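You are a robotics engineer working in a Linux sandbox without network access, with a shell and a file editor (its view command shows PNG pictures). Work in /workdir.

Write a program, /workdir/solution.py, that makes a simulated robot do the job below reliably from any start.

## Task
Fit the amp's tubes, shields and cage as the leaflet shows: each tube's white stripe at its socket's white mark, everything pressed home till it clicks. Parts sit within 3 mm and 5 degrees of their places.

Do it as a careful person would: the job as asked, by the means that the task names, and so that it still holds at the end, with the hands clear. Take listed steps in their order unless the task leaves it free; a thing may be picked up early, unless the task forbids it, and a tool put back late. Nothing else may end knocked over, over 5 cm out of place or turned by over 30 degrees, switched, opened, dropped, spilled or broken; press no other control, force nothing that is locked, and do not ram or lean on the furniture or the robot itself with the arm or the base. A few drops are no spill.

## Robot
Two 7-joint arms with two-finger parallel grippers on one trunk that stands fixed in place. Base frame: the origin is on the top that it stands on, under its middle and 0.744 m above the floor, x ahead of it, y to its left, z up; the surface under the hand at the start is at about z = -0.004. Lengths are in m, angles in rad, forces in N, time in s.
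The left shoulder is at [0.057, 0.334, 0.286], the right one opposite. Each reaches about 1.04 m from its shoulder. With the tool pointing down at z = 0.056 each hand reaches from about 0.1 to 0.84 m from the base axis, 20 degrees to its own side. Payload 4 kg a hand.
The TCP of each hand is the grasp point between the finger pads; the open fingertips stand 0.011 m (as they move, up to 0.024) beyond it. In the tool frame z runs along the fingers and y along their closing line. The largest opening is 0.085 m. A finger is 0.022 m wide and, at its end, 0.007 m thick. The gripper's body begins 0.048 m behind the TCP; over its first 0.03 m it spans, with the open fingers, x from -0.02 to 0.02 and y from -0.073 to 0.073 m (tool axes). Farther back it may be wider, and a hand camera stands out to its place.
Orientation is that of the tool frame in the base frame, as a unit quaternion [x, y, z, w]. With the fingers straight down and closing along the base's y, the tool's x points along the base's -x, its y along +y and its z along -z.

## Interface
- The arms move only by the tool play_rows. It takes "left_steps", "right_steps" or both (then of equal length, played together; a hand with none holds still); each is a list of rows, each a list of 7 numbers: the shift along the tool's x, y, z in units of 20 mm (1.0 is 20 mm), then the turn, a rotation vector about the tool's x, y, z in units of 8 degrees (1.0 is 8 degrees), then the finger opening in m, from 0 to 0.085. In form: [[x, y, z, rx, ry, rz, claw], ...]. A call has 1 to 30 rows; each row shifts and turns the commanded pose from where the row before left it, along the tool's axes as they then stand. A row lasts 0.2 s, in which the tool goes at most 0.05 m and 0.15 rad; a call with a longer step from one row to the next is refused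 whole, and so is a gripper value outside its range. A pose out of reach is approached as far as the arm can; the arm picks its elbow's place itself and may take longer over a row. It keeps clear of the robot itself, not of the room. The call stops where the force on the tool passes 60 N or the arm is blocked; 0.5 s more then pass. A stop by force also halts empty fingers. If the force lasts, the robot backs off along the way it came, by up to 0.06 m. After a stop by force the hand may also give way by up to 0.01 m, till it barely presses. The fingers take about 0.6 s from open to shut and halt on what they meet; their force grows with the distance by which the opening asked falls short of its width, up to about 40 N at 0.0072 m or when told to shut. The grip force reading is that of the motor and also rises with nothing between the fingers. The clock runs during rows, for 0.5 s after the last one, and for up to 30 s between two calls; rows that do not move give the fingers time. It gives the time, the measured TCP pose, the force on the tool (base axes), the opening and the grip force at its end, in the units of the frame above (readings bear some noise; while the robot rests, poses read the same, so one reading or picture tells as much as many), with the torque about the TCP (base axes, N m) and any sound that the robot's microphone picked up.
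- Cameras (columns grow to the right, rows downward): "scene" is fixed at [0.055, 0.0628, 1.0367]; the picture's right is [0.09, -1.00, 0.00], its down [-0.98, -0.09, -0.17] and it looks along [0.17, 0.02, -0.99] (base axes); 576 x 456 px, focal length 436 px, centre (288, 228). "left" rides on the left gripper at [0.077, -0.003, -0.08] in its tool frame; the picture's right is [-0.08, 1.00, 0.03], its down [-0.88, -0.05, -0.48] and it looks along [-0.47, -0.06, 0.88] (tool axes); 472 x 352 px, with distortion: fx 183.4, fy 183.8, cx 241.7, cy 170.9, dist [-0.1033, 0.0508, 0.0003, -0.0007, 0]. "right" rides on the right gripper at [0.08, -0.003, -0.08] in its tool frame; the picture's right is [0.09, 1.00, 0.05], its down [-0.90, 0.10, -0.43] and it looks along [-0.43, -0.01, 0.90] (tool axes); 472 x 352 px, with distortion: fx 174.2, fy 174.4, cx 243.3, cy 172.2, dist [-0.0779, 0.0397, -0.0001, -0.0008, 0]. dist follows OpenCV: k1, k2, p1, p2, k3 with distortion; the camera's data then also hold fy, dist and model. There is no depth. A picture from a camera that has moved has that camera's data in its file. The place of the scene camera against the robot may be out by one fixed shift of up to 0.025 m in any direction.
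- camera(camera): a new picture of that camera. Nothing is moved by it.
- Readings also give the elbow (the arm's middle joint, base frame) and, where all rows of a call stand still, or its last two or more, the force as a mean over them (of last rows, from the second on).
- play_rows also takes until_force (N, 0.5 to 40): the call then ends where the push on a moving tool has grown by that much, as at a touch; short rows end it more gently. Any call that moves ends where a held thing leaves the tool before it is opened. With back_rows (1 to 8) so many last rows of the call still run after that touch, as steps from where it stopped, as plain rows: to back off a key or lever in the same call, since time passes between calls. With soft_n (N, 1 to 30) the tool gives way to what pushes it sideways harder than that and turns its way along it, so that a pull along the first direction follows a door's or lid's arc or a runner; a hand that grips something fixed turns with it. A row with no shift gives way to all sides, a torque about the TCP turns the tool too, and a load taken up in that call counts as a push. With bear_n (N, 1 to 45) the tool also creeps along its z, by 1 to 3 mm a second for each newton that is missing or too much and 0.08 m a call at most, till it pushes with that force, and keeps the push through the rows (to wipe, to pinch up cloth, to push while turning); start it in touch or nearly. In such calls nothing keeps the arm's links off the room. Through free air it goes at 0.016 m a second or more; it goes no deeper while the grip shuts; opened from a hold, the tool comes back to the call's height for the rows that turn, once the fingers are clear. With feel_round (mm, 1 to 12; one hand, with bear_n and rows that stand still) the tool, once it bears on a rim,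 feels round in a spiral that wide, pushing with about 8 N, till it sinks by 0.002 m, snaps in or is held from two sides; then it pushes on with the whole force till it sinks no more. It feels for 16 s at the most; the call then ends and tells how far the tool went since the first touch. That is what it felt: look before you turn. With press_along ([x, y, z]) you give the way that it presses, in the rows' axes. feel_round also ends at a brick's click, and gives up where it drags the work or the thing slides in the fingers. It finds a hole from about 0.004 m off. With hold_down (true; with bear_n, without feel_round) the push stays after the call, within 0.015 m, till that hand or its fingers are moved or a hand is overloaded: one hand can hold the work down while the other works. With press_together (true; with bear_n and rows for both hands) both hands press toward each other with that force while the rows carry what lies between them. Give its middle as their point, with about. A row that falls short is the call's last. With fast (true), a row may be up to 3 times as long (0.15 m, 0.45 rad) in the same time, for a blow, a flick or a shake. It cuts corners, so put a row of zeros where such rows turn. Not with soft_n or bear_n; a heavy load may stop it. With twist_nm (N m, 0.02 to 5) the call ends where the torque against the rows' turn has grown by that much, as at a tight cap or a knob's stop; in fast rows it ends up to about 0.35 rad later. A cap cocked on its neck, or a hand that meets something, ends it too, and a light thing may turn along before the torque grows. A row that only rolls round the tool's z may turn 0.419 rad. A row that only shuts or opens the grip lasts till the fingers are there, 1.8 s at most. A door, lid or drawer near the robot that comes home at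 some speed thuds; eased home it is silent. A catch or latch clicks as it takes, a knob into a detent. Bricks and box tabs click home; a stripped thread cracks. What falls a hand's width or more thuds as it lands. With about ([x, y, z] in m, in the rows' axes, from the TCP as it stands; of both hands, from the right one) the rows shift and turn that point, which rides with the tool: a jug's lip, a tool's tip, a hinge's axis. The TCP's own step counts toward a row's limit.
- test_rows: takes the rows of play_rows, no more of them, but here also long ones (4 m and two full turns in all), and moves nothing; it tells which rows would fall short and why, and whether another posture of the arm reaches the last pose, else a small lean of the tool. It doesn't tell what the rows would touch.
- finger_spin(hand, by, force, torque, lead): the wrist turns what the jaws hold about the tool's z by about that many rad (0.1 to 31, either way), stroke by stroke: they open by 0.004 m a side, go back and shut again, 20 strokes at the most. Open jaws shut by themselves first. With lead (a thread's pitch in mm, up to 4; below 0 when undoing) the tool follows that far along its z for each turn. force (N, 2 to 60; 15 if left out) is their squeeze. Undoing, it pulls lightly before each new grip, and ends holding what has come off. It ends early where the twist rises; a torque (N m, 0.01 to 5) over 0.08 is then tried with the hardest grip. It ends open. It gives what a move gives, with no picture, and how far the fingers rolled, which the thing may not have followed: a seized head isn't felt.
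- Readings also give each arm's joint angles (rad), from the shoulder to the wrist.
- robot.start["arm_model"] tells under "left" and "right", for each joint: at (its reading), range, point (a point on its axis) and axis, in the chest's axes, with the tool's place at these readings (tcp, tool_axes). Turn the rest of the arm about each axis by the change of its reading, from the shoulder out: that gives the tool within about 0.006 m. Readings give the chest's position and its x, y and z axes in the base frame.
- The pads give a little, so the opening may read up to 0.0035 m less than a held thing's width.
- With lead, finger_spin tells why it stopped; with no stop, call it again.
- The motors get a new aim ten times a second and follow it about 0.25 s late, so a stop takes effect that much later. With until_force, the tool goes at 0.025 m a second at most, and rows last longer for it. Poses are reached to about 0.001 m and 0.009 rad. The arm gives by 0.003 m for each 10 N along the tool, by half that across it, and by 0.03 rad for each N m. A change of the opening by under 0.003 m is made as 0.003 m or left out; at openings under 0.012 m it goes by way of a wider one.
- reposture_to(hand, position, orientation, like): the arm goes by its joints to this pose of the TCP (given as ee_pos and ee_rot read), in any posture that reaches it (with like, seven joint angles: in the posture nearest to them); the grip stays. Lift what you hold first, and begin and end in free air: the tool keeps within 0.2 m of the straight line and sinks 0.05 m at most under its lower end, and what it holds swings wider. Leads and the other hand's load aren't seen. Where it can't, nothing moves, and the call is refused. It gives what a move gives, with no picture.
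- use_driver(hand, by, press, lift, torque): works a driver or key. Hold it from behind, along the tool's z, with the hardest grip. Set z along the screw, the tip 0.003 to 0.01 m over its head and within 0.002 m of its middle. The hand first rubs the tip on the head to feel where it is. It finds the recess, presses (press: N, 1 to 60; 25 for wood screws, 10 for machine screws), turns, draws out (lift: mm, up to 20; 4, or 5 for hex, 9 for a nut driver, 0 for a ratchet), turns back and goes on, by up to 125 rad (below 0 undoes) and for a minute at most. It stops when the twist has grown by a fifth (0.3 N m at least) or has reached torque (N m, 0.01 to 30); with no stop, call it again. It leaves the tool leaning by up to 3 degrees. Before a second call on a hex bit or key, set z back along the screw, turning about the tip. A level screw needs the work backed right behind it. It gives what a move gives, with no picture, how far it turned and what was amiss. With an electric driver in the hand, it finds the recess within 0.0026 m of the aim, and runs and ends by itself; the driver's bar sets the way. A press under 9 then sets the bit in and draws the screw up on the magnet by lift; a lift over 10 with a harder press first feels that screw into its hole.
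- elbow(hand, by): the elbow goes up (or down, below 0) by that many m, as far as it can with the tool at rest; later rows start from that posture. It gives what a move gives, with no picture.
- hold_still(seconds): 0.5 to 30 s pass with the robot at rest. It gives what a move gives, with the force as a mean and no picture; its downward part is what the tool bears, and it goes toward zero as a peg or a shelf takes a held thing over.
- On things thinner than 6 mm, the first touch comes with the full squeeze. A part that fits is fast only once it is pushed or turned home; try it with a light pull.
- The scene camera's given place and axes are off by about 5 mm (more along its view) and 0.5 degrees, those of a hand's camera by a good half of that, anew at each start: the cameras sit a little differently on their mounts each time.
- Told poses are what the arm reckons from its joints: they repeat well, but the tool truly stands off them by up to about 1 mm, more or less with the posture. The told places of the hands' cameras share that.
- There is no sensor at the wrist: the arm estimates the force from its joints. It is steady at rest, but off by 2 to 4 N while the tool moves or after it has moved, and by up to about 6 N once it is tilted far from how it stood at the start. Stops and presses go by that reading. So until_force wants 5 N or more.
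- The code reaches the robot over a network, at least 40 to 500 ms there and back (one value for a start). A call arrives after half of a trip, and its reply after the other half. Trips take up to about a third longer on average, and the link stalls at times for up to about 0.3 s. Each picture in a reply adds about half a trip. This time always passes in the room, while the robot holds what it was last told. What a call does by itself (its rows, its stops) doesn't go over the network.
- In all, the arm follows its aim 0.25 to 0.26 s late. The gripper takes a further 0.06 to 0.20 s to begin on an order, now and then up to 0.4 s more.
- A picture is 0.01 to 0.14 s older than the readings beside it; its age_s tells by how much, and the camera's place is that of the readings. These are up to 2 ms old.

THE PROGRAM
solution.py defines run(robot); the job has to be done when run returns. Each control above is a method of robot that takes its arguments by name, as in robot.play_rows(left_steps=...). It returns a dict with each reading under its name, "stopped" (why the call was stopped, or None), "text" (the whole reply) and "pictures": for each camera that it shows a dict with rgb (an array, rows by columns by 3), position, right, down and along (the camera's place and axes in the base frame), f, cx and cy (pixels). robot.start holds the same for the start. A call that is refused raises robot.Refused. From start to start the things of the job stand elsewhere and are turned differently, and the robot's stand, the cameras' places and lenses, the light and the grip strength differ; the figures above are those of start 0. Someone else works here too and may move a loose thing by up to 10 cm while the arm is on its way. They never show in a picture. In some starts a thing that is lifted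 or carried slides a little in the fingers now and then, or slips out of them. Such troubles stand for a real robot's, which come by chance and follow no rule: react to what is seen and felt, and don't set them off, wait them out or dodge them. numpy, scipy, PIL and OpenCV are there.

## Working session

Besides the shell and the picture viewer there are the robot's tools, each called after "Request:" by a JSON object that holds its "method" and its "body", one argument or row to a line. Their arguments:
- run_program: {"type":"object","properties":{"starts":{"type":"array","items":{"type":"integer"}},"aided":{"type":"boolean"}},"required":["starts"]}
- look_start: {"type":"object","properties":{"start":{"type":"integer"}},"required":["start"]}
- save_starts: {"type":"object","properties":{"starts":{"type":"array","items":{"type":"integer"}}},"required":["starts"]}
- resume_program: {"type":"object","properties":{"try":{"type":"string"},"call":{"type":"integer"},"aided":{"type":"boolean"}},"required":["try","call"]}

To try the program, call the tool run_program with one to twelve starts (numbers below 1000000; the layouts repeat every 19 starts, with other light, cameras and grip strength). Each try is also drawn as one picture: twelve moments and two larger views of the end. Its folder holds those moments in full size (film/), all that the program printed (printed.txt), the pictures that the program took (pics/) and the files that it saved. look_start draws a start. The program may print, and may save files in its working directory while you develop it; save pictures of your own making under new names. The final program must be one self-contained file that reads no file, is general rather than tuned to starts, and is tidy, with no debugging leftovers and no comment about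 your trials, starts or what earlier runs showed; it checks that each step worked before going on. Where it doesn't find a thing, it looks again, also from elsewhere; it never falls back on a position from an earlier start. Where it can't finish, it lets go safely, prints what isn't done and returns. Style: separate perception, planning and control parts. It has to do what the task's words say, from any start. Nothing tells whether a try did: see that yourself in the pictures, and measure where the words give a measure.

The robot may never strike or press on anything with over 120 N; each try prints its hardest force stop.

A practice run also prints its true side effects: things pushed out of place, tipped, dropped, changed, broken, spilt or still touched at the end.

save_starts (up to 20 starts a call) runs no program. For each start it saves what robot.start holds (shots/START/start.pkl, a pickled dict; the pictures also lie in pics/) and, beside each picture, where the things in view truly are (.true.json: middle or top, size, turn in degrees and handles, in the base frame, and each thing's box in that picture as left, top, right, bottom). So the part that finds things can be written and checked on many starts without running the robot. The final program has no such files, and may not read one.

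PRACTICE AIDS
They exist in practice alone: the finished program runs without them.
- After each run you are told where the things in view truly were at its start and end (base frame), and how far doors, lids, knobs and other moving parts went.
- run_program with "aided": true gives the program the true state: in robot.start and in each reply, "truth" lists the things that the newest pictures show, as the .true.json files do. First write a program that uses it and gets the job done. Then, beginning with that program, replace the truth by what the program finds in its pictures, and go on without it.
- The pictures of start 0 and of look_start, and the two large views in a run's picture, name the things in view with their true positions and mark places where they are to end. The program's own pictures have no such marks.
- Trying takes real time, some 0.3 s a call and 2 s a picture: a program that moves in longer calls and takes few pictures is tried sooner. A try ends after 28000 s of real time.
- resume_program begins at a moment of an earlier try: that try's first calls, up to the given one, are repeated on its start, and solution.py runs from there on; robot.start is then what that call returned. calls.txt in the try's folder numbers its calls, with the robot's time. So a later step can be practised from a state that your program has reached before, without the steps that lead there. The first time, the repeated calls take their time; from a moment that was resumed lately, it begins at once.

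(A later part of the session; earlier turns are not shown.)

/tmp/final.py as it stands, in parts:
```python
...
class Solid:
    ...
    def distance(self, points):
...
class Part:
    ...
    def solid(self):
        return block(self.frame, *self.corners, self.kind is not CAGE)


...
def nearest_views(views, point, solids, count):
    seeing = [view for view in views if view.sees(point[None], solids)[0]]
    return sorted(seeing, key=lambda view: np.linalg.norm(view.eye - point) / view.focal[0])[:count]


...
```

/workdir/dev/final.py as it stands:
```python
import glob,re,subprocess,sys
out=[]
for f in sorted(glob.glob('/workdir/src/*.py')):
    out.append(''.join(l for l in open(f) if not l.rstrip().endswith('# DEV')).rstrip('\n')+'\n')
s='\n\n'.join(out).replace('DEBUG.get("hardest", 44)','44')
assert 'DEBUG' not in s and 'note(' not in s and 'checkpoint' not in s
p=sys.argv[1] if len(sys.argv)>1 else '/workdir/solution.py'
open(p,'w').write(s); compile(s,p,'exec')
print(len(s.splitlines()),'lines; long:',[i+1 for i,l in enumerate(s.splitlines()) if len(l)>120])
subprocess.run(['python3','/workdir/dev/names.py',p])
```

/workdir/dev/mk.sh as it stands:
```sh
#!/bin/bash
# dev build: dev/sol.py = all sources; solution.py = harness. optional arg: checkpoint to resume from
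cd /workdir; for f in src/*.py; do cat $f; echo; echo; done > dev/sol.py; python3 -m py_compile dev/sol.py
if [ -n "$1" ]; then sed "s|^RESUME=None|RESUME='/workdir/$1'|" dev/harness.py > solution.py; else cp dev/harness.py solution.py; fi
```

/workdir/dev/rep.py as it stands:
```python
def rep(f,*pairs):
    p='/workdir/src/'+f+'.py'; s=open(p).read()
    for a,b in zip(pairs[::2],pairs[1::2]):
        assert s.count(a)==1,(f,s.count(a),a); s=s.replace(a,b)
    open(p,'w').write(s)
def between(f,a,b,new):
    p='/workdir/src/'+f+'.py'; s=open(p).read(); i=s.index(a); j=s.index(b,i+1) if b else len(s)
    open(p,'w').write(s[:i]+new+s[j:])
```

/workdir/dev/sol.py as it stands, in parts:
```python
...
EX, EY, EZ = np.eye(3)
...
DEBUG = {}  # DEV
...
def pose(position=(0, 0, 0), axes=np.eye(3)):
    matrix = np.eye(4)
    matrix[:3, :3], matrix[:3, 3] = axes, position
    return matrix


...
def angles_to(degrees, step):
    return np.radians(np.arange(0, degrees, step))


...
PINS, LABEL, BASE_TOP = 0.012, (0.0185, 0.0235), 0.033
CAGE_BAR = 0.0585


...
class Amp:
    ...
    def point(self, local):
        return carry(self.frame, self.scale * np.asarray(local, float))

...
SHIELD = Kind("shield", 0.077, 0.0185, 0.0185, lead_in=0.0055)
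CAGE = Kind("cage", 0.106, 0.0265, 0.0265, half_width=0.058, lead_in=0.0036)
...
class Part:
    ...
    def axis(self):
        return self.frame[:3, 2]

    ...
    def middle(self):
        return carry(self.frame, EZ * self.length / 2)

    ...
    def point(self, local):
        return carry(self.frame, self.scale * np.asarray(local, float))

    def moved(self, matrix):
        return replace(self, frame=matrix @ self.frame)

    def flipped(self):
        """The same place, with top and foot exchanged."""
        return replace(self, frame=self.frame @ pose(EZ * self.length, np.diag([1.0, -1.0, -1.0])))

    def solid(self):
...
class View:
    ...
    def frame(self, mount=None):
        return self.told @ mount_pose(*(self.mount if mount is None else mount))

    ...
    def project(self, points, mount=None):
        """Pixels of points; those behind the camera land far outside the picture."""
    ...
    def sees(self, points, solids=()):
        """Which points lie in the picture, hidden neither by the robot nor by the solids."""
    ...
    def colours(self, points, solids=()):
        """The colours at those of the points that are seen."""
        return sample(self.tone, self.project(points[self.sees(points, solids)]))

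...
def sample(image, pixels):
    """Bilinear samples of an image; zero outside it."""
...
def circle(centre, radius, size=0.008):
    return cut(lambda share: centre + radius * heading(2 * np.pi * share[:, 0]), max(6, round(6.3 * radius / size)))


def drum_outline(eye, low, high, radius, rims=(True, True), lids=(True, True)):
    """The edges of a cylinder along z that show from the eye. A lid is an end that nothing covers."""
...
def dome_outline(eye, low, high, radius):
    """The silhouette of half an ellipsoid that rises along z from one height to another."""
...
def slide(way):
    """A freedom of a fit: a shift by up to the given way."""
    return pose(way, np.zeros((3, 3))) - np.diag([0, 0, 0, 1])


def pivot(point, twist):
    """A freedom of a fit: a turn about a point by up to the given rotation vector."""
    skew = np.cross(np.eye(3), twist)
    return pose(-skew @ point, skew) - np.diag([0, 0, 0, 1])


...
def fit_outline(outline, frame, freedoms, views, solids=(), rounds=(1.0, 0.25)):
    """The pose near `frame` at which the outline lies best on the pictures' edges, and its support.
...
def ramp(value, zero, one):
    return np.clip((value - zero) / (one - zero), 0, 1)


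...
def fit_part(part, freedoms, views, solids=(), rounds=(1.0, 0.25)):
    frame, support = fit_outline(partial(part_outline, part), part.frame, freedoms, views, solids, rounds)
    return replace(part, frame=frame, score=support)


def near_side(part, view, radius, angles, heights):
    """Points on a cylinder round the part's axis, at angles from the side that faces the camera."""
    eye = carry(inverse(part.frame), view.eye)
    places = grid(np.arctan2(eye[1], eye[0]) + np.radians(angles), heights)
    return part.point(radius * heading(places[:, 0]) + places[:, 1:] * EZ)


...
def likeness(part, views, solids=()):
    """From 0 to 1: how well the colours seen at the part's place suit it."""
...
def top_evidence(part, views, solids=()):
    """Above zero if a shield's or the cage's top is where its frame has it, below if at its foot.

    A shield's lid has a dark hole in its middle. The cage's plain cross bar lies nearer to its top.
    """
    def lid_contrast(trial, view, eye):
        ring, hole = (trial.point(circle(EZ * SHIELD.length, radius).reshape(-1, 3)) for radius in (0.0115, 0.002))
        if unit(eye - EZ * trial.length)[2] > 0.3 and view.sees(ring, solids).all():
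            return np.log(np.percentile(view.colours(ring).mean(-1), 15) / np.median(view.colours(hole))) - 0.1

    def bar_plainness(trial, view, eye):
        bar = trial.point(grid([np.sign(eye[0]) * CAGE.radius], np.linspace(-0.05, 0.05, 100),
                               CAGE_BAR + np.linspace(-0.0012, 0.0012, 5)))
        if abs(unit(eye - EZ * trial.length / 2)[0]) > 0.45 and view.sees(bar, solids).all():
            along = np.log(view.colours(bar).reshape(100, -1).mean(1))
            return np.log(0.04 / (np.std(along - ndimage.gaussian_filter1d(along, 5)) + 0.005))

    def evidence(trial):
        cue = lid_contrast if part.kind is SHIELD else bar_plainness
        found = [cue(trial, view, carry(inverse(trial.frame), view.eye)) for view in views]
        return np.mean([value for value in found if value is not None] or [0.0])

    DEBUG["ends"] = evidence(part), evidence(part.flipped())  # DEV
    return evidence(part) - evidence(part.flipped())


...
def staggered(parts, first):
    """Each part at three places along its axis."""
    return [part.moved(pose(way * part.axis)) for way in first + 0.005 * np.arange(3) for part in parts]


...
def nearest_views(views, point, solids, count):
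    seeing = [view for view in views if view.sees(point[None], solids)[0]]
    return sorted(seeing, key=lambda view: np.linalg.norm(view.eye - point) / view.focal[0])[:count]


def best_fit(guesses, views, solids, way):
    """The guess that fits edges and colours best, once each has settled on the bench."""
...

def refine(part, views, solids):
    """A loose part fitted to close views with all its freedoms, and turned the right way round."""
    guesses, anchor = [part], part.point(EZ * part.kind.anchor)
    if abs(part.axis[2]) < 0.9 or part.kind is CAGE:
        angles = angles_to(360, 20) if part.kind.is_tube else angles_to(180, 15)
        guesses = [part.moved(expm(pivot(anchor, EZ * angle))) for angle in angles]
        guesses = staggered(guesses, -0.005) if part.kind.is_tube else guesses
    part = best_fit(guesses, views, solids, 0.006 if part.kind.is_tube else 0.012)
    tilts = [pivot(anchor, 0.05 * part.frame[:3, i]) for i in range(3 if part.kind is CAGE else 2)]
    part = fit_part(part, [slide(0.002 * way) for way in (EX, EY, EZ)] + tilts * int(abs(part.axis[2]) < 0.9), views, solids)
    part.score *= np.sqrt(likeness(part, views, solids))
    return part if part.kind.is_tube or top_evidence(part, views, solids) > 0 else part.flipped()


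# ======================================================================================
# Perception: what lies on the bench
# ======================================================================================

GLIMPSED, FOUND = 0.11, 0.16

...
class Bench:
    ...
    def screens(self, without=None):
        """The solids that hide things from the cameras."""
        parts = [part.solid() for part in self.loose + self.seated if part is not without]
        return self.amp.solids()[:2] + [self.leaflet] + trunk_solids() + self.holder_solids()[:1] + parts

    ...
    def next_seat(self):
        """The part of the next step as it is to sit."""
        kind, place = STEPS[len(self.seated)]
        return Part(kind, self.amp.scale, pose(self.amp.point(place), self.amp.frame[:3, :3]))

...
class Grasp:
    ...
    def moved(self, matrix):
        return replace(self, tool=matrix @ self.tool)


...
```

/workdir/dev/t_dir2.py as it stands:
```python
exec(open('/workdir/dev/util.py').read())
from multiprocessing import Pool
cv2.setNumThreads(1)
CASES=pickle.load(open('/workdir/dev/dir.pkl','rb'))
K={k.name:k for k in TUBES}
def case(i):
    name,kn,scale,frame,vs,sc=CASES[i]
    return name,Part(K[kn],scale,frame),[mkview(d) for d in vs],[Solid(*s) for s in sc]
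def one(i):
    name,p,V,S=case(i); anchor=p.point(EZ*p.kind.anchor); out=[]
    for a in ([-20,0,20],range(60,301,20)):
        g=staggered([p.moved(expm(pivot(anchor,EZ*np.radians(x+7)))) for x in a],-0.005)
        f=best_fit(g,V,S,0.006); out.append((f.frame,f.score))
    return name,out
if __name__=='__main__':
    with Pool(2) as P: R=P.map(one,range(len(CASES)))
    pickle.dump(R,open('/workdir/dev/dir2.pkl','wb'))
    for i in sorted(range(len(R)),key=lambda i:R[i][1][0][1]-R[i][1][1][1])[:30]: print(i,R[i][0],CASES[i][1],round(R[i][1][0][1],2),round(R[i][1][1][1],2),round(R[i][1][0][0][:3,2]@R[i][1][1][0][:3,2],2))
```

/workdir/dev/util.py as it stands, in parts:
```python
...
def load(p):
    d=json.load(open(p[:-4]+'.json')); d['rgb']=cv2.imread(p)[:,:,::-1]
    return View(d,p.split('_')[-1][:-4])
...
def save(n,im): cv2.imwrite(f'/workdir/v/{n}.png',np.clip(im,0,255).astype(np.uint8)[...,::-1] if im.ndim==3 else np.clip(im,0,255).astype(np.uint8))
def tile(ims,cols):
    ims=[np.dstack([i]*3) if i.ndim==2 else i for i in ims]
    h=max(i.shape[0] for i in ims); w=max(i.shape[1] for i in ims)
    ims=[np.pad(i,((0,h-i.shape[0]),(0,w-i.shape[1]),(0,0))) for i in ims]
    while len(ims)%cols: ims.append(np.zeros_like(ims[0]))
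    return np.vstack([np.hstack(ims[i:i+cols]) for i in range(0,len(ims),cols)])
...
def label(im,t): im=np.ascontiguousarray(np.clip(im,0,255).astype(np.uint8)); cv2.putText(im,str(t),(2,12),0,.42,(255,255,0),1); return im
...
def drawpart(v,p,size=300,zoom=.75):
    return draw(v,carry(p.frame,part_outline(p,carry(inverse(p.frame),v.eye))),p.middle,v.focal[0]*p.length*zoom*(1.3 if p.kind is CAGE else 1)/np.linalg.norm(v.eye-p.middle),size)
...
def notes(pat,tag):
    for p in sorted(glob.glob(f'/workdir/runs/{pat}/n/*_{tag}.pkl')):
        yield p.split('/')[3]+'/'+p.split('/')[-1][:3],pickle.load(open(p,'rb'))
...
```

View /workdir/v/dir.png

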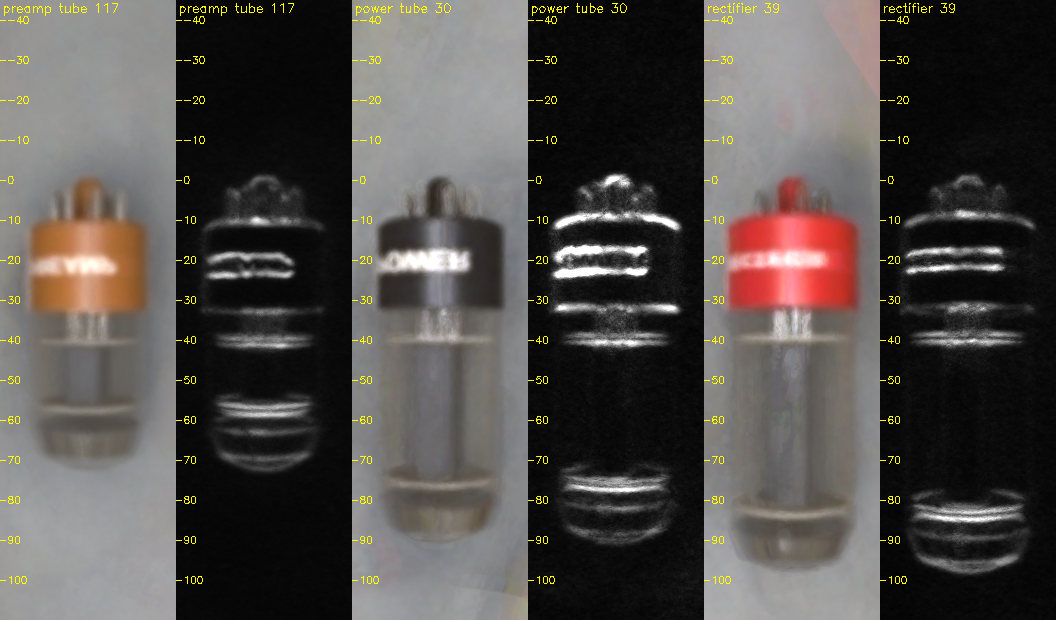

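```bash
cd /workdir && cat > /tmp/v.py <<'EOF'
__name__='x'
exec(open('/workdir/dev/t_dir2.py').read())
R=pickle.load(open('/workdir/dev/dir2.pkl','rb'))
def inner_outline(tube, eye):
    kind, eye = tube.kind, eye/tube.scale
    return tube.scale*np.vstack([drum_outline(eye,0.0405,kind.length-0.015,kind.top_radius-0.002,lids=(False,False)),
        dome_outline(eye, kind.length - 0.01, kind.length-0.001, kind.top_radius-.001)])
def inner2(tube, eye):
    kind, eye = tube.kind, eye/tube.scale
    d=np.vstack([circle(EZ*h,kind.top_radius-.002,.006) for h in (0.0405,kind.length-0.015)])
    return tube.scale*np.vstack([d[(d[...,:2]@eye[:2]).min(1)>0],dome_outline(eye, kind.length - 0.01, kind.length-0.001, kind.top_radius-.001)])
def edge(p,V,S,o): return fit_outline(partial(o,p),p.frame,[slide(.0015*p.axis)],V,S,(1.0,))[1]
def ridge(p,V,S):
    out=[]
    for v in V:
        for h in (0.0405,p.kind.length-.015):
            pts=near_side(p,v,p.kind.top_radius-.002,range(-50,51,10),h+np.arange(-8,9)*.0005).reshape(11,17,3)
            if v.sees(pts,S).all():
                l=np.log(sample(v.tone,v.project(pts))[...,0]+.15)
                r=np.median(l[:,4:-4]-np.maximum(l[:,:-8],l[:,8:]),axis=0).max(); out.append(ramp(r,0,.12))
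    return np.sum(out)/(2*len(V))
rows=[]
for i in range(len(R)):
    name,p,V,S=case(i); a,b=(replace(p,frame=R[i][1][k][0]) for k in (0,1))
    rows.append([R[i][1][0][1],R[i][1][1][1],edge(a,V,S,inner_outline),edge(b,V,S,inner_outline),edge(a,V,S,inner2),edge(b,V,S,inner2),ridge(a,V,S),ridge(b,V,S)])
rows=np.array(rows); D=rows[:,::2]-rows[:,1::2]
for k in range(4): print(k,D[:,k].mean(),D[:,k].std(),np.sort(D[:,k])[:6],np.argsort(D[:,k])[:6], np.percentile(rows[:,2*k],[0,5,50]),np.percentile(rows[:,2*k+1],[50,95,100]))
for k in (1,2,3):
    s=D[:,0]+D[:,k]; print(k,s.mean(),s.std(),np.sort(s)[:6],np.argsort(s)[:6])
EOF
python3 /tmp/v.py
```

```text
0 0.2201217819680435 0.08914161378912751 [-0.0466  0.0026  0.0077  0.0177  0.0345  0.0503] [166 117 181 168 116 118] [0.2351 0.327  0.4395] [0.2148 0.3318 0.503 ]
1 0.2719431271653551 0.07555809723489611 [0.0698 0.0935 0.1117 0.1161 0.1165 0.1204] [ 91 111   6 174  30  39] [0.1242 0.1853 0.2999] [0.029  0.0814 0.1456]
2 0.3669141013993072 0.08545049715860255 [0.1691 0.1783 0.202  0.2043 0.2128 0.2134] [ 30 173 111  39  62  73] [0.2357 0.2895 0.4207] [0.047  0.1117 0.1738]
3 0.8447212009919259 0.11975200078613506 [0.5    0.5391 0.5413 0.5665 0.5735 0.5858] [166 160 148 184  86  61] [0.5    0.6377 0.8947] [0.0074 0.0868 0.1469]
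1 0.49206490913339856 0.11832005832462272 [0.2333 0.2342 0.2616 0.2789 0.2814 0.2859] [181  20  30  49 118 117]
2 0.5870358833673507 0.13751411070531452 [0.3104 0.3143 0.3417 0.3497 0.3499 0.3554] [ 60  30 173  20  11  49]
3 1.0648429829599695 0.16247471509538813 [0.4534 0.6246 0.6824 0.6855 0.6862 0.7323] [166 168 160  61 163 148]
```

```bash
cd /workdir && cat > /tmp/e.py <<'EOF'
exec(open('/workdir/dev/rep.py').read())
rep('b_kit','''        """The same place, with top and foot exchanged."""
        return replace(self, frame=self.frame @ pose(EZ * self.length, np.diag([1.0, -1.0, -1.0])))
''','''        """Turned end for end about its anchor."""
        return replace(self, frame=self.frame @ pose(EZ * 2 * self.scale * self.kind.anchor, np.diag([1.0, -1.0, -1.0])))
''','''CAGE_BAR = 0.0585
''','''LOWER_DISC, UPPER_DISC_FROM_TOP = 0.0405, 0.015
CAGE_BAR = 0.0585
''')
rep('e_parts','''    """Above zero if a shield's or the cage's top is where its frame has it, below if at its foot.

    A shield's lid has a dark hole in its middle. The cage's plain cross bar lies nearer to its top.
    """
''','''    """Above zero if a part's top is where its frame has it, below if at its other end.

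    A tube's glass holds two pale discs. A shield's lid has a dark hole in its middle.
    The cage's plain cross bar lies nearer to its top.
    """
    def pale_discs(trial, view, _):
        ridges = 0.0
        for height in (LOWER_DISC, trial.kind.length - UPPER_DISC_FROM_TOP):
            rim = near_side(trial, view, trial.kind.top_radius - 0.002, range(-50, 51, 10),
                            height + np.linspace(-0.004, 0.004, 17))
            if view.sees(rim, solids).all():
                red = np.log(view.colours(rim)[:, 0] + 0.15).reshape(-1, 17)
                ridges += ramp(np.median(red[:, 4:-4] - np.maximum(red[:, :-8], red[:, 8:]), axis=0).max(), 0, 0.12)
        return ridges

''','''        cue = lid_contrast if part.kind is SHIELD else bar_plainness
''','''        cue = {SHIELD: lid_contrast, CAGE: bar_plainness}.get(part.kind, pale_discs)
''')
between('e_parts','def refine(part',None,'''def refine(part, views, solids):
    """A loose part fitted to close views with all its freedoms, and turned the right way round."""
    def settle(trial):
        freedoms = [slide(0.002 * way) for way in (EX, EY, EZ)]
        if is_lying:
            freedoms += [pivot(anchor, 0.05 * trial.frame[:3, i]) for i in range(3 if kind is CAGE else 2)]
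        trial = fit_part(trial, freedoms, views, solids)
        return replace(trial, score=trial.score * np.sqrt(likeness(trial, views, solids)))

    kind, anchor, is_lying = part.kind, part.point(EZ * part.kind.anchor), abs(part.axis[2]) < 0.9
    guesses = [part]
    if is_lying or kind is CAGE:
        angles = angles_to(360, 20) if kind.is_tube else angles_to(180, 15)
        guesses = [part.moved(expm(pivot(anchor, EZ * angle))) for angle in angles]
        guesses = staggered(guesses, -0.005) if kind.is_tube else guesses
    part = settle(best_fit(guesses, views, solids, 0.006 if kind.is_tube else 0.012))
    is_right = kind.is_tube and not is_lying or top_evidence(part, views, solids) >= 0
    return part if is_right else settle(part.flipped())
''')
EOF
python3 /tmp/e.py && dev/mk.sh && cat > /tmp/v.py <<'EOF'
__name__='x'
exec(open('/workdir/dev/t_dir2.py').read())
for i in (166,117,181,168,116,118,163,3,50):
    name,p,V,S=case(i); f=refine(p.flipped(),V,S); print(i,round(f.axis@p.axis,3),round(f.score,2),DEBUG['ends'],f.middle-p.middle)
EOF
python3 /tmp/v.py; grep -l "forced.*mode=1 step=[45]" runs/02[45]*/log.txt
```

```text
166 0.999 0.36 (np.float64(0.0), np.float64(1.0)) [-0.0003  0.0002 -0.0001]
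117 1.0 0.24 (np.float32(0.063908815), np.float32(1.9653475)) [-0.  0.  0.]
181 1.0 0.52 (np.float64(0.0), np.float32(1.4079047)) [0.0002 0.     0.0002]
168 0.999 0.4 (np.float64(1.166945993900299), np.float64(0.0)) [ 0.0001  0.0002 -0.0003]
116 1.0 0.34 (np.float32(1.9048263), np.float32(0.20593715)) [-0.0001 -0.      0.0001]
118 0.999 0.31 (np.float32(2.0), np.float64(0.0)) [0.0005 0.0002 0.0014]
163 1.0 0.55 (np.float64(0.0), np.float64(1.2494140267372131)) [-0.      0.0001  0.0007]
3 1.0 0.42 (np.float32(1.9477955), np.float32(0.009420825)) [ 0. -0.  0.]
50 1.0 0.31 (np.float32(2.0), np.float32(0.12278441)) [ 0. -0. -0.]
runs/025_start45/log.txt
runs/025_start59/log.txt
runs/025_start62/log.txt
```

```bash
cd /workdir && for s in 45 59 62; do echo == $s; sed 's/TRUTH.*//' runs/025_start$s/log.txt | grep -v -e roll -e checkpoint | grep -A9 "forced.*mode=1 step=[45]" | cut -c1-260; done
```

```text
== 45
192 c797 t1676 cpu114 r1492 forced  mode=1 step=4
193 c799 t1680 cpu114 r1495 setback  text=forced drop
195 c865 t1810 cpu128 r1587 survey  found=((cage 0.49 [ 0.3345 -0.2949  0.0188]) (shield 0.5 [ 0.1092 -0.218   0.0105]) (shield 0.21 [0.3536 0.1459 0.0105]))
196 c875 t1853 cpu129 r1613 examine shield score=0.459 shift=[ 0.0002 -0.     -0.0002] ends=(-0.9221247 0.53941447) 
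197 c875 t1853 cpu129 r1614 grasp shield cost=1.207
198 c879 t1859 cpu129 r1617 confirm shield score=0.4159 like=0 shift=[-0.0005  0.0004  0.    ] 
199 c882 t1864 cpu129 r1620 reach  hand=right stopped=None short=-0.000273 force=[ 2.   1.6 -1.7]
200 c883 t1866 cpu129 r1621 shut  hand=right width=0.0365 expected=0.03811 force=[ 0.5  1.9 -0.4]
201 c895 t1888 cpu130 r1643 offer shield hand=right score=0.5636 shift=[-0.001   0.0014  0.    ] 
202 c899 t1894 cpu130 r1648 offer shield hand=right score=0.4797 shift=[ 0.0022 -0.0006 -0.0003] 
== 59
189 c985 t2292 cpu152 r1821 forced  mode=1 step=4
190 c987 t2297 cpu152 r1825 setback  text=forced drop
192 c1053 t2422 cpu166 r1915 survey  found=((cage 0.45 [ 0.3761 -0.1546  0.0174]) (shield 0.61 [ 0.1129 -0.212   0.0096]) (shield 0.11 [0.4759 0.2065 0.0891]))
193 c1114 t2573 cpu188 r2026 survey  found=((cage 0.51 [ 0.3763 -0.1545  0.0174]) (shield 0.6 [ 0.1126 -0.2121  0.0096]))
194 c1126 t2632 cpu189 r2061 examine shield score=0.4858 shift=[ 0.     -0.0001 -0.0008] ends=(-1.0920185 0) 
195 c1126 t2632 cpu189 r2061 grasp shield cost=0.6904
196 c1130 t2642 cpu189 r2067 confirm shield score=0.5481 like=0.9231 shift=[0.0001 0.0004 0.    ] 
197 c1133 t2648 cpu189 r2070 reach  hand=right stopped=None short=3.118e-05 force=[0.2 1.4 0. ]
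198 c1134 t2650 cpu189 r2071 shut  hand=right width=0.0344 expected=0.03588 force=[ 0.2  1.4 -0.2]
199 c1144 t2681 cpu190 r2107 offer shield hand=right score=0.5999 shift=[-0.0002 -0.0002 -0.001 ] 
== 62
468 c1745 t3625 cpu190 r3025 forced  mode=1 step=5
469 c1747 t3630 cpu190 r3027 setback  text=forced drop
471 c1814 t3760 cpu202 r3110 survey  found=((cage 0.51 [ 0.4107 -0.2727  0.0203]) (shield 0.13 [ 0.339  -0.0602  0.0935]))
472 c1878 t3876 cpu220 r3194 survey  found=((cage 0.52 [ 0.4106 -0.2726  0.0203]) (shield 0.16 [ 0.4694 -0.1011  0.0124]))
473 c1892 t3920 cpu221 r3219 examine shield score=0.07202 shift=[ 0.0005 -0.0086  0.0005] ends=(0 0) 
474 c1892 t3920 cpu221 r3219 setback  text=the shield is not where it was expected
476 c1959 t4066 cpu234 r3319 survey  found=((cage 0.47 [ 0.4098 -0.2724  0.0203]) (shield 0.14 [ 0.4715 -0.0618  0.0124]))
477 c2024 t4200 cpu251 r3415 survey  found=((cage 0.53 [ 0.4102 -0.2725  0.0203]))
478 c2024 t4200 cpu251 r3415 setback  text=no shield is in sight
480 c2084 t4331 cpu263 r3496 survey  found=((cage 0.59 [ 0.4107 -0.2723  0.0203]) (shield 0.11 [0.368  0.1423 0.0738]))
```

```bash
cd /workdir && cat > /tmp/v.py <<'EOF'
exec(open('/workdir/dev/util.py').read())
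ims=[]
for name,k in notes('02[345]*','survey'):
    b=k['bench']; b.loose=[]; seat=b.next_seat(); S=b.screens()
    if len(b.seated)==0: continue
    V=nearest_views(k['views'],seat.point(EZ*seat.kind.anchor),S,5)
    V2=nearest_views(k['views'],seat.point(EZ*(seat.kind.length+.012)),S,5)
    fs=[fit_part(seat.moved(pose(EZ*r)),[slide(EX*.004),slide(EY*.004),slide(EZ*.003)],V2,S) for r in (.003,.008)]
    f=max(fs,key=lambda f:f.score)
    print(name,seat.kind.name,len(V),len(V2),round(f.score,2),round(likeness(f,V2,S),2),f.middle-seat.middle)
    if seat.kind is SHIELD and len(ims)<30: ims+=[label(drawpart(v,f,200),name[4:]) for v in V2[:3]]
save('dir',tile(ims,6))
EOF
python3 /tmp/v.py
```

```text
023_start56/125 preamp tube 5 2 0.18 0.14 [ 0.0029 -0.0002  0.003 ]
023_start56/158 preamp tube 5 3 0.13 0.64 [ 0.0019 -0.0043  0.0055]
023_start56/250 shield 0 2 0.09 0.23 [0.0023 0.0056 0.01  ]
023_start56/293 shield 0 3 0.07 0.57 [0.003  0.002  0.0048]
023_start57/041 preamp tube 5 5 0.09 0.68 [0.0003 0.0047 0.0047]
023_start58/117 preamp tube 5 5 0.12 0.68 [0.003  0.0017 0.0066]
023_start58/223 shield 0 4 0.12 0.73 [-0.     -0.0047  0.0106]
023_start58/236 shield 0 3 0.09 0.51 [-0.0002  0.0045  0.0056]
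023_start64/121 preamp tube 5 5 0.1 0.63 [-0.0019 -0.0029  0.0069]
023_start64/245 shield 0 3 0.08 0.8 [0.0045 0.0013 0.0077]
023_start64/320 cage 3 2 0.17 0.11 [-0.0013 -0.0041  0.0105]
023_start66/224 rectifier 5 2 0.09 0.0 [-0.0023  0.0014  0.0026]
023_start66/374 cage 4 1 0.24 0.0 [-0.0026  0.0045  0.0104]
023_start66/411 cage 4 2 0.13 0.11 [0.0017 0.0005 0.0044]
023_start67/086 preamp tube 5 5 0.07 0.67 [0.004  0.0032 0.0025]
023_start67/371 cage 4 1 0.31 0.08 [0.0033 0.001  0.0071]
023_start67/380 cage 4 2 0.17 0.11 [ 0.0035 -0.0001  0.0027]
023_start68/365 cage 3 2 0.16 0.06 [ 0.0006 -0.0039  0.0115]
023_start69/234 cage 3 2 0.1 0.08 [-0.0016 -0.0008  0.0117]
025_start42/128 preamp tube 5 5 0.1 0.69 [0.002  0.0011 0.0096]
025_start42/176 preamp tube 5 5 0.1 0.57 [ 0.0027 -0.0003  0.0099]
025_start42/199 preamp tube 5 4 0.4 0.44 [-0.0001 -0.0004  0.0016]
025_start42/284 power tube 5 3 0.09 0.03 [ 0.0043 -0.0004  0.0094]
025_start42/363 shield 0 4 0.09 0.56 [-0.0036 -0.0038  0.0076]
025_start42/387 shield 0 2 0.42 0.96 [-0.0006 -0.0008 -0.0002]
025_start42/388 shield 0 5 0.4 0.98 [-0.0003 -0.0005 -0.0005]
025_start42/397 shield 0 5 0.29 0.54 [-0.      0.     -0.0001]
025_start42/398 shield 0 5 0.41 0.65 [-0.     -0.0001  0.0001]
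025_start43/152 preamp tube 5 4 0.1 0.6 [-0.0004 -0.0014 -0.    ]
025_start43/207 power tube 5 2 0.52 0.53 [ 0.0005 -0.0001  0.0025]
025_start43/279 shield 0 2 0.09 0.82 [ 0.0034 -0.0013  0.0013]
025_start43/296 shield 0 4 0.08 0.91 [0.0033 0.0038 0.0118]
025_start43/305 shield 0 5 0.07 0.89 [-0.0058 -0.0031  0.0107]
025_start43/325 shield 0 4 0.05 0.75 [0.0023 0.0053 0.0113]
025_start43/343 shield 0 5 0.05 0.91 [-0.006   0.0004  0.0032]
025_start43/379 shield 0 3 0.09 0.88 [0.0029 0.003  0.0073]
025_start43/383 shield 0 2 0.09 0.95 [0.0019 0.0051 0.0081]
025_start43/388 shield 0 3 0.06 0.84 [ 0.0033 -0.0026  0.0036]
025_start43/393 shield 0 2 0.05 0.81 [-0.0048  0.005   0.0029]
025_start43/398 shield 0 4 0.08 0.84 [ 0.0038 -0.0037  0.0116]
025_start43/402 shield 0 3 0.08 0.95 [-0.005   0.0005  0.0084]
025_start43/407 shield 0 5 0.06 0.62 [-0.     -0.0057  0.0108]
025_start43/411 shield 0 3 0.07 0.72 [ 0.0005 -0.0049  0.0114]
025_start43/412 shield 0 4 0.08 0.72 [ 0.0003 -0.0048  0.0114]
025_start43/416 shield 0 3 0.09 0.9 [0.0033 0.0034 0.006 ]
025_start43/420 shield 0 3 0.08 0.84 [ 0.0002 -0.0046  0.0103]
025_start43/421 shield 0 5 0.07 0.84 [-0.0003  0.0052  0.0034]
025_start43/426 shield 0 3 0.05 0.93 [ 0.0049 -0.0024  0.0082]
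025_start43/427 shield 0 5 0.06 0.9 [ 0.0028 -0.0057  0.0076]
025_start43/431 shield 0 5 0.11 0.84 [-0.0004 -0.0069  0.0092]
025_start43/435 shield 0 3 0.09 0.9 [ 0.0038 -0.0051  0.0057]
025_start43/436 shield 0 5 0.06 0.96 [ 0.003  -0.0037  0.0079]
025_start43/441 shield 0 4 0.04 0.91 [-0.0059 -0.0028  0.009 ]
025_start43/442 shield 0 5 0.06 0.82 [-0.0058 -0.0021 -0.0004]
025_start43/446 shield 0 4 0.05 0.82 [-0.0023  0.0053  0.0115]
025_start43/447 shield 0 5 0.04 0.91 [-0.0037  0.0053  0.0041]
025_start45/195 shield 0 2 0.68 0.86 [ 0.0002  0.0005 -0.0005]
025_start50/049 preamp tube 5 4 0.07 0.24 [-0.0045  0.0002  0.008 ]
025_start50/050 preamp tube 5 5 0.07 0.36 [-0.0007 -0.0009  0.0081]
025_start50/053 preamp tube 5 3 0.07 0.27 [0.0025 0.0007 0.0081]
025_start50/054 preamp tube 5 5 0.05 0.35 [ 0.003  -0.0039  0.0009]
025_start50/057 preamp tube 5 3 0.18 0.74 [-0.0035  0.0024  0.0026]
025_start50/058 preamp tube 5 5 0.11 0.57 [-0.0046  0.0024  0.0042]
025_start50/062 preamp tube 5 5 0.11 0.3 [0.0052 0.0003 0.0095]
025_start50/063 preamp tube 5 5 0.07 0.69 [ 0.0039 -0.0002  0.0045]
025_start50/066 preamp tube 5 4 0.09 0.23 [ 0.0011 -0.0023  0.0105]
025_start50/067 preamp tube 5 5 0.07 0.35 [-0.0022 -0.0026  0.0023]
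025_start50/070 preamp tube 5 4 0.1 0.35 [ 0.0032 -0.0032  0.0048]
025_start50/071 preamp tube 5 5 0.07 0.33 [ 0.0029 -0.0032  0.0052]
025_start50/074 preamp tube 5 3 0.1 0.19 [0.0035 0.0003 0.0098]
025_start50/075 preamp tube 5 5 0.06 0.35 [-0.0005 -0.0026  0.0048]
025_start50/078 preamp tube 5 5 0.08 0.18 [-0.0016  0.0019  0.0067]
025_start50/079 preamp tube 5 5 0.06 0.41 [ 0.0033 -0.0024  0.0105]
025_start50/082 preamp tube 5 5 0.07 0.44 [0.0046 0.0037 0.0051]
025_start50/083 preamp tube 5 5 0.08 0.47 [ 0.0042 -0.0025  0.0062]
025_start50/087 preamp tube 5 4 0.05 0.27 [0.0039 0.0019 0.0029]
025_start50/088 preamp tube 5 5 0.05 0.5 [ 0.0018 -0.0033  0.0059]
025_start50/091 preamp tube 5 2 0.09 0.58 [-0.0008  0.0029  0.0102]
025_start50/092 preamp tube 5 5 0.08 0.58 [ 0.0025 -0.0018  0.0037]
025_start50/095 preamp tube 5 5 0.12 0.43 [0.0051 0.0003 0.0077]
025_start50/096 preamp tube 5 5 0.06 0.53 [0.0037 0.0012 0.0025]
025_start50/099 preamp tube 5 3 0.17 0.24 [-0.001   0.0004  0.0053]
025_start50/100 preamp tube 5 5 0.1 0.45 [-0.0015 -0.0006  0.0002]
025_start50/103 preamp tube 5 4 0.17 0.31 [ 0.0019 -0.0047  0.0026]
025_start50/104 preamp tube 5 5 0.13 0.36 [ 0.0018 -0.0045  0.0022]
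025_start50/107 preamp tube 5 5 0.08 0.38 [ 0.0028 -0.0018  0.0029]
025_start50/108 preamp tube 5 5 0.1 0.58 [0.0007 0.0024 0.0071]
025_start55/069 preamp tube 5 4 0.09 0.46 [-0.0038  0.0031  0.003 ]
025_start55/093 preamp tube 5 5 0.42 0.82 [ 0.0007 -0.0007  0.0028]
025_start55/253 rectifier 5 4 0.43 0.3 [0.0004 0.0003 0.003 ]
025_start55/293 shield 0 3 0.15 0.9 [0.0021 0.0045 0.0089]
025_start55/406 cage 2 1 0.66 0.84 [ 0.0015 -0.0005 -0.0004]
025_start57/068 preamp tube 5 5 0.07 0.69 [0.0002 0.0038 0.004 ]
025_start57/127 power tube 5 4 0.14 0.17 [ 0.0002  0.0001 -0.0006]
025_start57/150 power tube 5 4 0.44 0.32 [-0.0007 -0.0001  0.0028]
025_start57/252 shield 0 5 0.48 0.97 [-0.0008  0.     -0.0005]
025_start57/253 shield 0 5 0.47 0.98 [-0.0008 -0.     -0.0002]
025_start57/257 shield 0 5 0.48 0.97 [-0.0007  0.0001  0.0002]
025_start57/258 shield 0 5 0.41 0.91 [-0.0002 -0.0006 -0.0008]
025_start57/261 shield 0 4 0.53 0.98 [-0.0006  0.0001  0.0003]
025_start57/262 shield 0 5 0.51 0.98 [-0.0006 -0.0001  0.0002]
025_start57/265 shield 0 4 0.5 0.97 [-0.0007 -0.0001 -0.0001]
025_start57/266 shield 0 5 0.52 0.84 [-0.0004 -0.0003  0.0003]
025_start57/269 shield 0 4 0.5 0.96 [-0.0007 -0.0003 -0.    ]
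025_start57/270 shield 0 5 0.57 0.97 [-0.0007 -0.0003 -0.0005]
025_start57/274 shield 0 4 0.52 0.96 [-0.0007  0.0001  0.0005]
025_start57/275 shield 0 5 0.51 0.97 [-0.0006  0.0001  0.0002]
025_start57/279 shield 0 5 0.44 0.75 [-0.0007  0.      0.0005]
025_start57/280 shield 0 5 0.45 0.98 [-0.0003 -0.0003 -0.0001]
025_start57/284 shield 0 3 0.58 0.97 [-0.001   0.      0.0002]
025_start57/285 shield 0 5 0.52 0.98 [-0.0008  0.0001 -0.    ]
025_start57/288 shield 0 3 0.55 0.95 [-0.0006  0.0002  0.0002]
025_start57/289 shield 0 5 0.55 0.98 [-0.0006  0.0001 -0.0002]
025_start57/293 shield 0 4 0.49 0.94 [-0.0005  0.      0.0001]
025_start57/294 shield 0 5 0.5 0.98 [-0.0003 -0.0005 -0.0006]
025_start57/298 shield 0 4 0.53 0.98 [-0.0006  0.0002  0.0004]
025_start57/299 shield 0 5 0.52 0.98 [-0.0006  0.0001  0.0004]
025_start57/302 shield 0 4 0.54 0.97 [-0.0007  0.0001 -0.    ]
025_start57/303 shield 0 5 0.32 0.81 [-0.0012 -0.     -0.0006]
025_start57/306 shield 0 3 0.44 0.87 [-0.0012 -0.0004 -0.0002]
025_start57/311 shield 0 4 0.48 0.96 [-0.0007  0.      0.0002]
025_start57/312 shield 0 5 0.53 0.97 [-0.0006 -0.0003 -0.0003]
025_start57/316 shield 0 5 0.41 0.76 [-0.0005 -0.      0.0005]
025_start57/317 shield 0 5 0.49 0.98 [-0.0002 -0.0004  0.    ]
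025_start59/035 preamp tube 5 5 0.07 0.65 [ 0.0037 -0.0022  0.0013]
025_start59/061 preamp tube 5 5 0.07 0.35 [ 0.0024 -0.      0.0095]
025_start59/085 preamp tube 5 5 0.41 0.41 [ 0.0003 -0.0004  0.0027]
025_start59/086 preamp tube 5 5 0.43 0.35 [ 0.0002 -0.0002  0.0025]
025_start59/117 power tube 5 4 0.05 0.05 [ 0.0016 -0.0003  0.0044]
025_start59/192 shield 0 5 0.51 0.97 [ 0.0001 -0.0003 -0.    ]
025_start59/193 shield 0 5 0.54 0.97 [-0.     -0.0002 -0.0002]
025_start59/222 shield 0 4 0.05 0.86 [-0.0035 -0.0042  0.0003]
025_start60/048 preamp tube 5 5 0.09 0.54 [ 0.0026 -0.0029  0.0014]
025_start60/049 preamp tube 5 5 0.11 0.49 [0.0022 0.0008 0.0057]
025_start60/052 preamp tube 5 2 0.1 0.63 [0.0029 0.0031 0.0001]
025_start60/061 preamp tube 5 5 0.11 0.57 [0.0041 0.0031 0.0013]
025_start60/070 preamp tube 5 4 0.16 0.42 [0.0005 0.0033 0.0107]
025_start60/079 preamp tube 5 5 0.12 0.54 [-0.0027 -0.0035  0.0019]
025_start60/080 preamp tube 5 5 0.09 0.5 [0.0033 0.0023 0.0087]
025_start60/089 preamp tube 5 5 0.13 0.47 [-0.0014 -0.0016 -0.0008]
025_start60/098 preamp tube 5 4 0.16 0.1 [0.0031 0.0035 0.011 ]
025_start60/107 preamp tube 5 5 0.12 0.36 [-0.0041 -0.003   0.004 ]
025_start60/116 preamp tube 5 5 0.07 0.5 [0.0011 0.0026 0.0101]
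025_start62/150 preamp tube 5 2 0.44 0.38 [-0.0002  0.0004  0.0018]
025_start62/223 rectifier 5 3 0.07 0.0 [-0.0008 -0.0014  0.0026]
025_start62/254 rectifier 5 2 0.09 0.02 [ 0.0011 -0.0016  0.0087]
025_start62/320 rectifier 5 2 0.14 0.23 [-0.0011  0.0004  0.003 ]
025_start62/389 rectifier 5 3 0.1 0.68 [-0.0029  0.0004  0.0074]
025_start62/471 shield 0 2 0.49 0.21 [ 0.0005 -0.0003 -0.001 ]
025_start62/472 shield 0 5 0.42 0.64 [ 0.0002 -0.0003 -0.0003]
025_start62/476 shield 0 4 0.35 0.69 [ 0.0002  0.0007 -0.0018]
025_start62/477 shield 0 5 0.33 0.91 [-0.      0.0006 -0.0014]
025_start62/480 shield 0 4 0.36 0.98 [0.0003 0.0003 0.0002]
025_start62/481 shield 0 5 0.34 0.98 [0.0004 0.0003 0.0002]
025_start62/484 shield 0 3 0.54 0.95 [-0.0005 -0.0004 -0.0007]
025_start62/485 shield 0 5 0.41 0.86 [ 0.0003 -0.0003 -0.0003]
025_start62/488 shield 0 3 0.39 0.92 [-0.0001 -0.0008 -0.0016]
025_start62/493 shield 0 2 0.47 0.92 [ 0.0007 -0.0006  0.0001]
025_start62/494 shield 0 5 0.44 0.89 [ 0.0004 -0.0004 -0.0008]
025_start62/498 shield 0 4 0.34 0.95 [ 0.0007  0.0008 -0.0015]
025_start62/499 shield 0 5 0.3 0.95 [ 0.0004  0.0005 -0.001 ]
025_start62/502 shield 0 4 0.32 0.97 [ 0.0006  0.0005 -0.    ]
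025_start62/503 shield 0 5 0.32 0.95 [-0.0003 -0.0007 -0.0019]
025_start62/507 shield 0 3 0.44 0.96 [-0.0003  0.0003 -0.0009]
025_start62/508 shield 0 5 0.34 0.8 [-0.0003  0.     -0.0003]
025_start62/513 shield 0 3 0.36 0.96 [ 0.0002 -0.0008 -0.001 ]
025_start62/517 shield 0 3 0.45 0.96 [ 0.0004 -0.0009 -0.0013]
025_start62/518 shield 0 5 0.43 0.97 [ 0.0005 -0.0009 -0.0012]
025_start62/521 shield 0 3 0.49 0.87 [ 0.0001  0.0002 -0.0003]
025_start62/522 shield 0 5 0.43 0.82 [ 0.0005  0.     -0.0003]
025_start62/525 shield 0 5 0.37 0.83 [-0.0003 -0.0007 -0.0003]
025_start62/526 shield 0 5 0.38 0.97 [-0.0004 -0.0007 -0.0002]
025_start62/529 shield 0 2 0.55 0.96 [ 0.0002  0.0001 -0.0003]
025_start62/530 shield 0 5 0.43 0.98 [ 0.0003  0.0001 -0.0004]
025_start62/534 shield 0 4 0.23 0.62 [0.0006 0.0002 0.0024]
025_start62/535 shield 0 5 0.32 0.81 [ 0.0006  0.0006 -0.0002]
025_start65/071 preamp tube 5 5 0.09 0.67 [0.0009 0.0011 0.0046]
025_start65/138 power tube 5 5 0.08 0.01 [-0.0041 -0.0016  0.0044]
025_start65/187 power tube 5 5 0.11 0.03 [-0.0007  0.0003  0.0002]
025_start65/247 rectifier 5 5 0.49 0.72 [-0.0002 -0.0001  0.0022]
025_start68/080 preamp tube 5 5 0.49 0.61 [0.0005 0.0006 0.0024]
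025_start68/257 power tube 5 3 0.1 0.06 [0.0027 0.0032 0.0033]
025_start68/316 rectifier 5 2 0.1 0.14 [-0.0054  0.0005  0.0031]
025_start68/351 rectifier 5 4 0.15 0.49 [-0.0008 -0.0005  0.0001]
025_start68/386 rectifier 5 3 0.13 0.26 [ 0.0001 -0.0005  0.0023]
025_start68/387 rectifier 5 5 0.1 0.14 [-0.     -0.001   0.0009]
025_start68/390 rectifier 5 2 0.15 0.02 [-0.0017  0.0016  0.0032]
025_start68/391 rectifier 5 5 0.12 0.02 [0.0003 0.0023 0.0093]
025_start68/394 rectifier 5 4 0.12 0.52 [-0.0013  0.0016  0.0019]
025_start68/395 rectifier 5 5 0.11 0.52 [-0.0003 -0.0005  0.0011]
025_start68/398 rectifier 5 4 0.1 0.57 [ 0.0006 -0.0025  0.0003]
025_start68/399 rectifier 5 5 0.14 0.64 [-0.     -0.0016  0.0018]
025_start68/402 rectifier 5 2 0.16 0.0 [0.0021 0.0018 0.0011]
025_start68/403 rectifier 5 4 0.11 0.0 [-0.0009 -0.0005  0.0012]
025_start68/406 rectifier 5 4 0.09 0.36 [ 0.001  -0.0003 -0.0014]
025_start68/407 rectifier 5 5 0.09 0.27 [ 0.0015 -0.     -0.0007]
025_start68/410 rectifier 5 4 0.14 0.6 [-0.0031  0.      0.0028]
025_start68/411 rectifier 5 5 0.12 0.52 [-0.0037 -0.001   0.0002]
025_start68/414 rectifier 5 3 0.16 0.63 [ 0.0003 -0.0002  0.    ]
025_start68/415 rectifier 5 5 0.17 0.47 [ 0.0002 -0.0002  0.0005]
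025_start68/418 rectifier 5 3 0.1 0.3 [0.0043 0.003  0.0106]
025_start68/419 rectifier 5 5 0.1 0.44 [ 0.0004 -0.0006  0.0042]
025_start68/422 rectifier 5 4 0.12 0.49 [-0.      0.0008  0.0007]
025_start68/423 rectifier 5 5 0.15 0.56 [-0.      0.0002  0.0006]
025_start68/426 rectifier 5 4 0.1 0.58 [-0.0001  0.001   0.0006]
025_start68/427 rectifier 5 5 0.13 0.48 [ 0.0008  0.0002 -0.0005]
```

```bash
cd /workdir && cat > /tmp/e.py <<'EOF'
exec(open('/workdir/dev/rep.py').read())
rep('e_parts','''    seeing = [view for view in views if view.sees(point[None], solids)[0]]
''','''    solids = [solid for solid in solids if solid.distance(point) > 0]
    seeing = [view for view in views if view.sees(point[None], solids)[0]]
''')
EOF
python3 /tmp/e.py && dev/mk.sh && grep -c "slipped out" runs/02[013]*/printed.txt | tr '\n' ' '; cat runs/02[013]*/printed.txt | grep -i -e setback -e slipped | sed 's/preamp tube\|power tube\|rectifier/tube/; s/left\|right//' | cut -c1-70 | sort | uniq -c | sort -rn; python3 dev/final.py
```

```text
runs/020_start0/printed.txt:0 runs/020_start12/printed.txt:0 runs/020_start4/printed.txt:0 runs/020_start5/printed.txt:0 runs/020_start7/printed.txt:0 runs/020_start9/printed.txt:0 runs/021_start39/printed.txt:2 runs/021_start40/printed.txt:0 runs/021_start41/printed.txt:1 runs/021_start44/printed.txt:2 runs/021_start46/printed.txt:0 runs/021_start47/printed.txt:0 runs/021_start48/printed.txt:0 runs/021_start49/printed.txt:0 runs/021_start51/printed.txt:1 runs/021_start52/printed.txt:0 runs/021_start53/printed.txt:0 runs/021_start54/printed.txt:0 runs/023_start55/printed.txt:0 runs/023_start56/printed.txt:2 runs/023_start57/printed.txt:0 runs/023_start58/printed.txt:2 runs/023_start61/printed.txt:0 runs/023_start62/printed.txt:0 runs/023_start63/printed.txt:0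 runs/023_start64/printed.txt:0 runs/023_start66/printed.txt:0 runs/023_start67/printed.txt:1 runs/023_start68/printed.txt:0 runs/023_start69/printed.txt:1      98 Setback: the tube has slid in the fingers.
     30 Setback: the cage has slid in the fingers.
      9 Setback: the tube has to be gripped anew.
      8 Setback: the shield has slid in the fingers.
      7 Setback: the  arm was stopped: stopped (right hand): the held thing le
      7 Setback: the  arm can't get out of the way.
      6 Setback: the cage does not go onto its seat.
      6 Setback: the  hand did not get its grip.
      6 Setback: no tube is in sight.
      5 The shield has slipped out of the  hand.
      5 The cage has slipped out of the  hand.
      5 Setback: the tube has moved.
      5 Setback: the cage has to be gripped anew.
      5 Setback: the  hand can't get at the top of the tube.
      4 Setback: the tube is not where it was expected.
      4 Setback: the  hand can't get at the top of the cage.
      3 Setback: the sockets are not where they were.
      3 Setback: the shield is not where it was expected.
      2 The tube has slipped out of the  hand.
      2 Setback: the cage is not where it was expected.
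      2 Setback: the  arm was stopped: stopped (right hand): the force on the 
      1 Setback: there is no clear route for the  arm.
      1 Setback: the tube is not seen well in the hand.
      1 Setback: the tube does not go onto its seat.
      1 Setback: the stripe of the tube is not seen at its mark.
      1 Setback: the shield has moved.
      1 Setback: the shield does not go onto its seat.
      1 Setback: the cage has moved.
      1 Setback: the  hand was stopped as it turned: stopped in row 5 (left ha
      1 Setback: the  arm was stopped: stopped (left hand): the held thing lef
      1 Setback: lifting the shield was stopped: stopped in row 6 ( hand): the
      1 Setback: lifting the shield was stopped: stopped in row 5 ( hand): the
      1 Setback: lifting the cage was stopped: stopped in row 5 ( hand): the h
undefined {}
unused {}
long [1048, 1186]
2852 lines; long: [197, 277, 1048, 1076, 1126, 1186, 1922, 1965, 2098, 2424]
```

```bash
cd /workdir && for d in runs/02[135]_*; do echo -n "$(basename $d): "; sed 's/TRUTH.*//' $d/log.txt | awk '/ setback .*has slid/{printf "s"} /gripped anew/{printf "A"} / setback .*held thing|setback .*lifting/{printf "X"} / verify /{printf "|"} / shut /{printf "."} /forced.*mode/{printf "F"}'; echo; done
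```

```text
021_start39: ..s|..ss|..ss|..sssX..ss|..|..|..X..s|
021_start40: .|..|.|.|..|..|..|
021_start41: ..|..s|..s|.s|..s|..|.X..|
021_start44: ..|..|..|..ssssX..|..|.X..|...ss|
021_start46: ..|..|.|.|..|..|..|
021_start47: ..|..|..|..|..|..|..|
021_start48: ..|..|..|...|..|...|..|
021_start49: ..|...|..|..|.|..|..|
021_start51: ..||..|.|.|..ss|..ss|..X..s|
021_start52: ..|..sss|.|..|..|..|..|
021_start53: ..|..|...|.|..|..|..|
021_start54: ..|..|..|.|..|..|..|
023_start55: ..ss|..|...|...s|..|..|..|
023_start56: ...s|...sssA.sA.|.|..|.X..|..X..|..ss|
023_start57: ..|...|..|.|..|..|..|
023_start58: ..|..ssssA.s|..|..|.X..X..|..|..|
023_start61: ..|...|..|.|..|..|..|
023_start62: ..ssssA.|..|.|...|..|..|..s|
023_start63: 
023_start64: ..s|..sA..|.|..|..|..|..ssA.|
023_start66: ..s|..s|..s|..sssA.|..|..|..sA.ssA.s|
023_start67: ..ssA.|..|..|..s|..sss|..|..ssssA.X.s|
023_start68: ..sA...sssA.|..|..s|..|.|..|..ssssA.s|
023_start69: ..s|...|.|..s|..|..|.X..s|
025_start42: ..A.|...sssA.ssA.F.|...ssA.|.|..X..F.X..sssss
025_start43: ..ssX..ss|..A..|.F.|...|.F..X.X..X..X..|
025_start45: ..A.F.|..|.|..|..F..
025_start50: ..|..F
025_start55: ..|..A.F.sss|...ss|...F.|..X..sss|..|..F.s|
025_start57: ..F.|..|..A.F.|.|..|..F
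025_start59: .||..A.F.||.|.|..F..|.
025_start60: ..|.F.
025_start62: ..ssA.s|..ssF.|.|..F..A.sssA.sA.|..|..F
025_start63: ..F..|.........
025_start65: ..ss|.F..s|.A.ssA..|.F.s|......X
025_start68: ..|...sF.|..ssA.|..A.sA.sA
```

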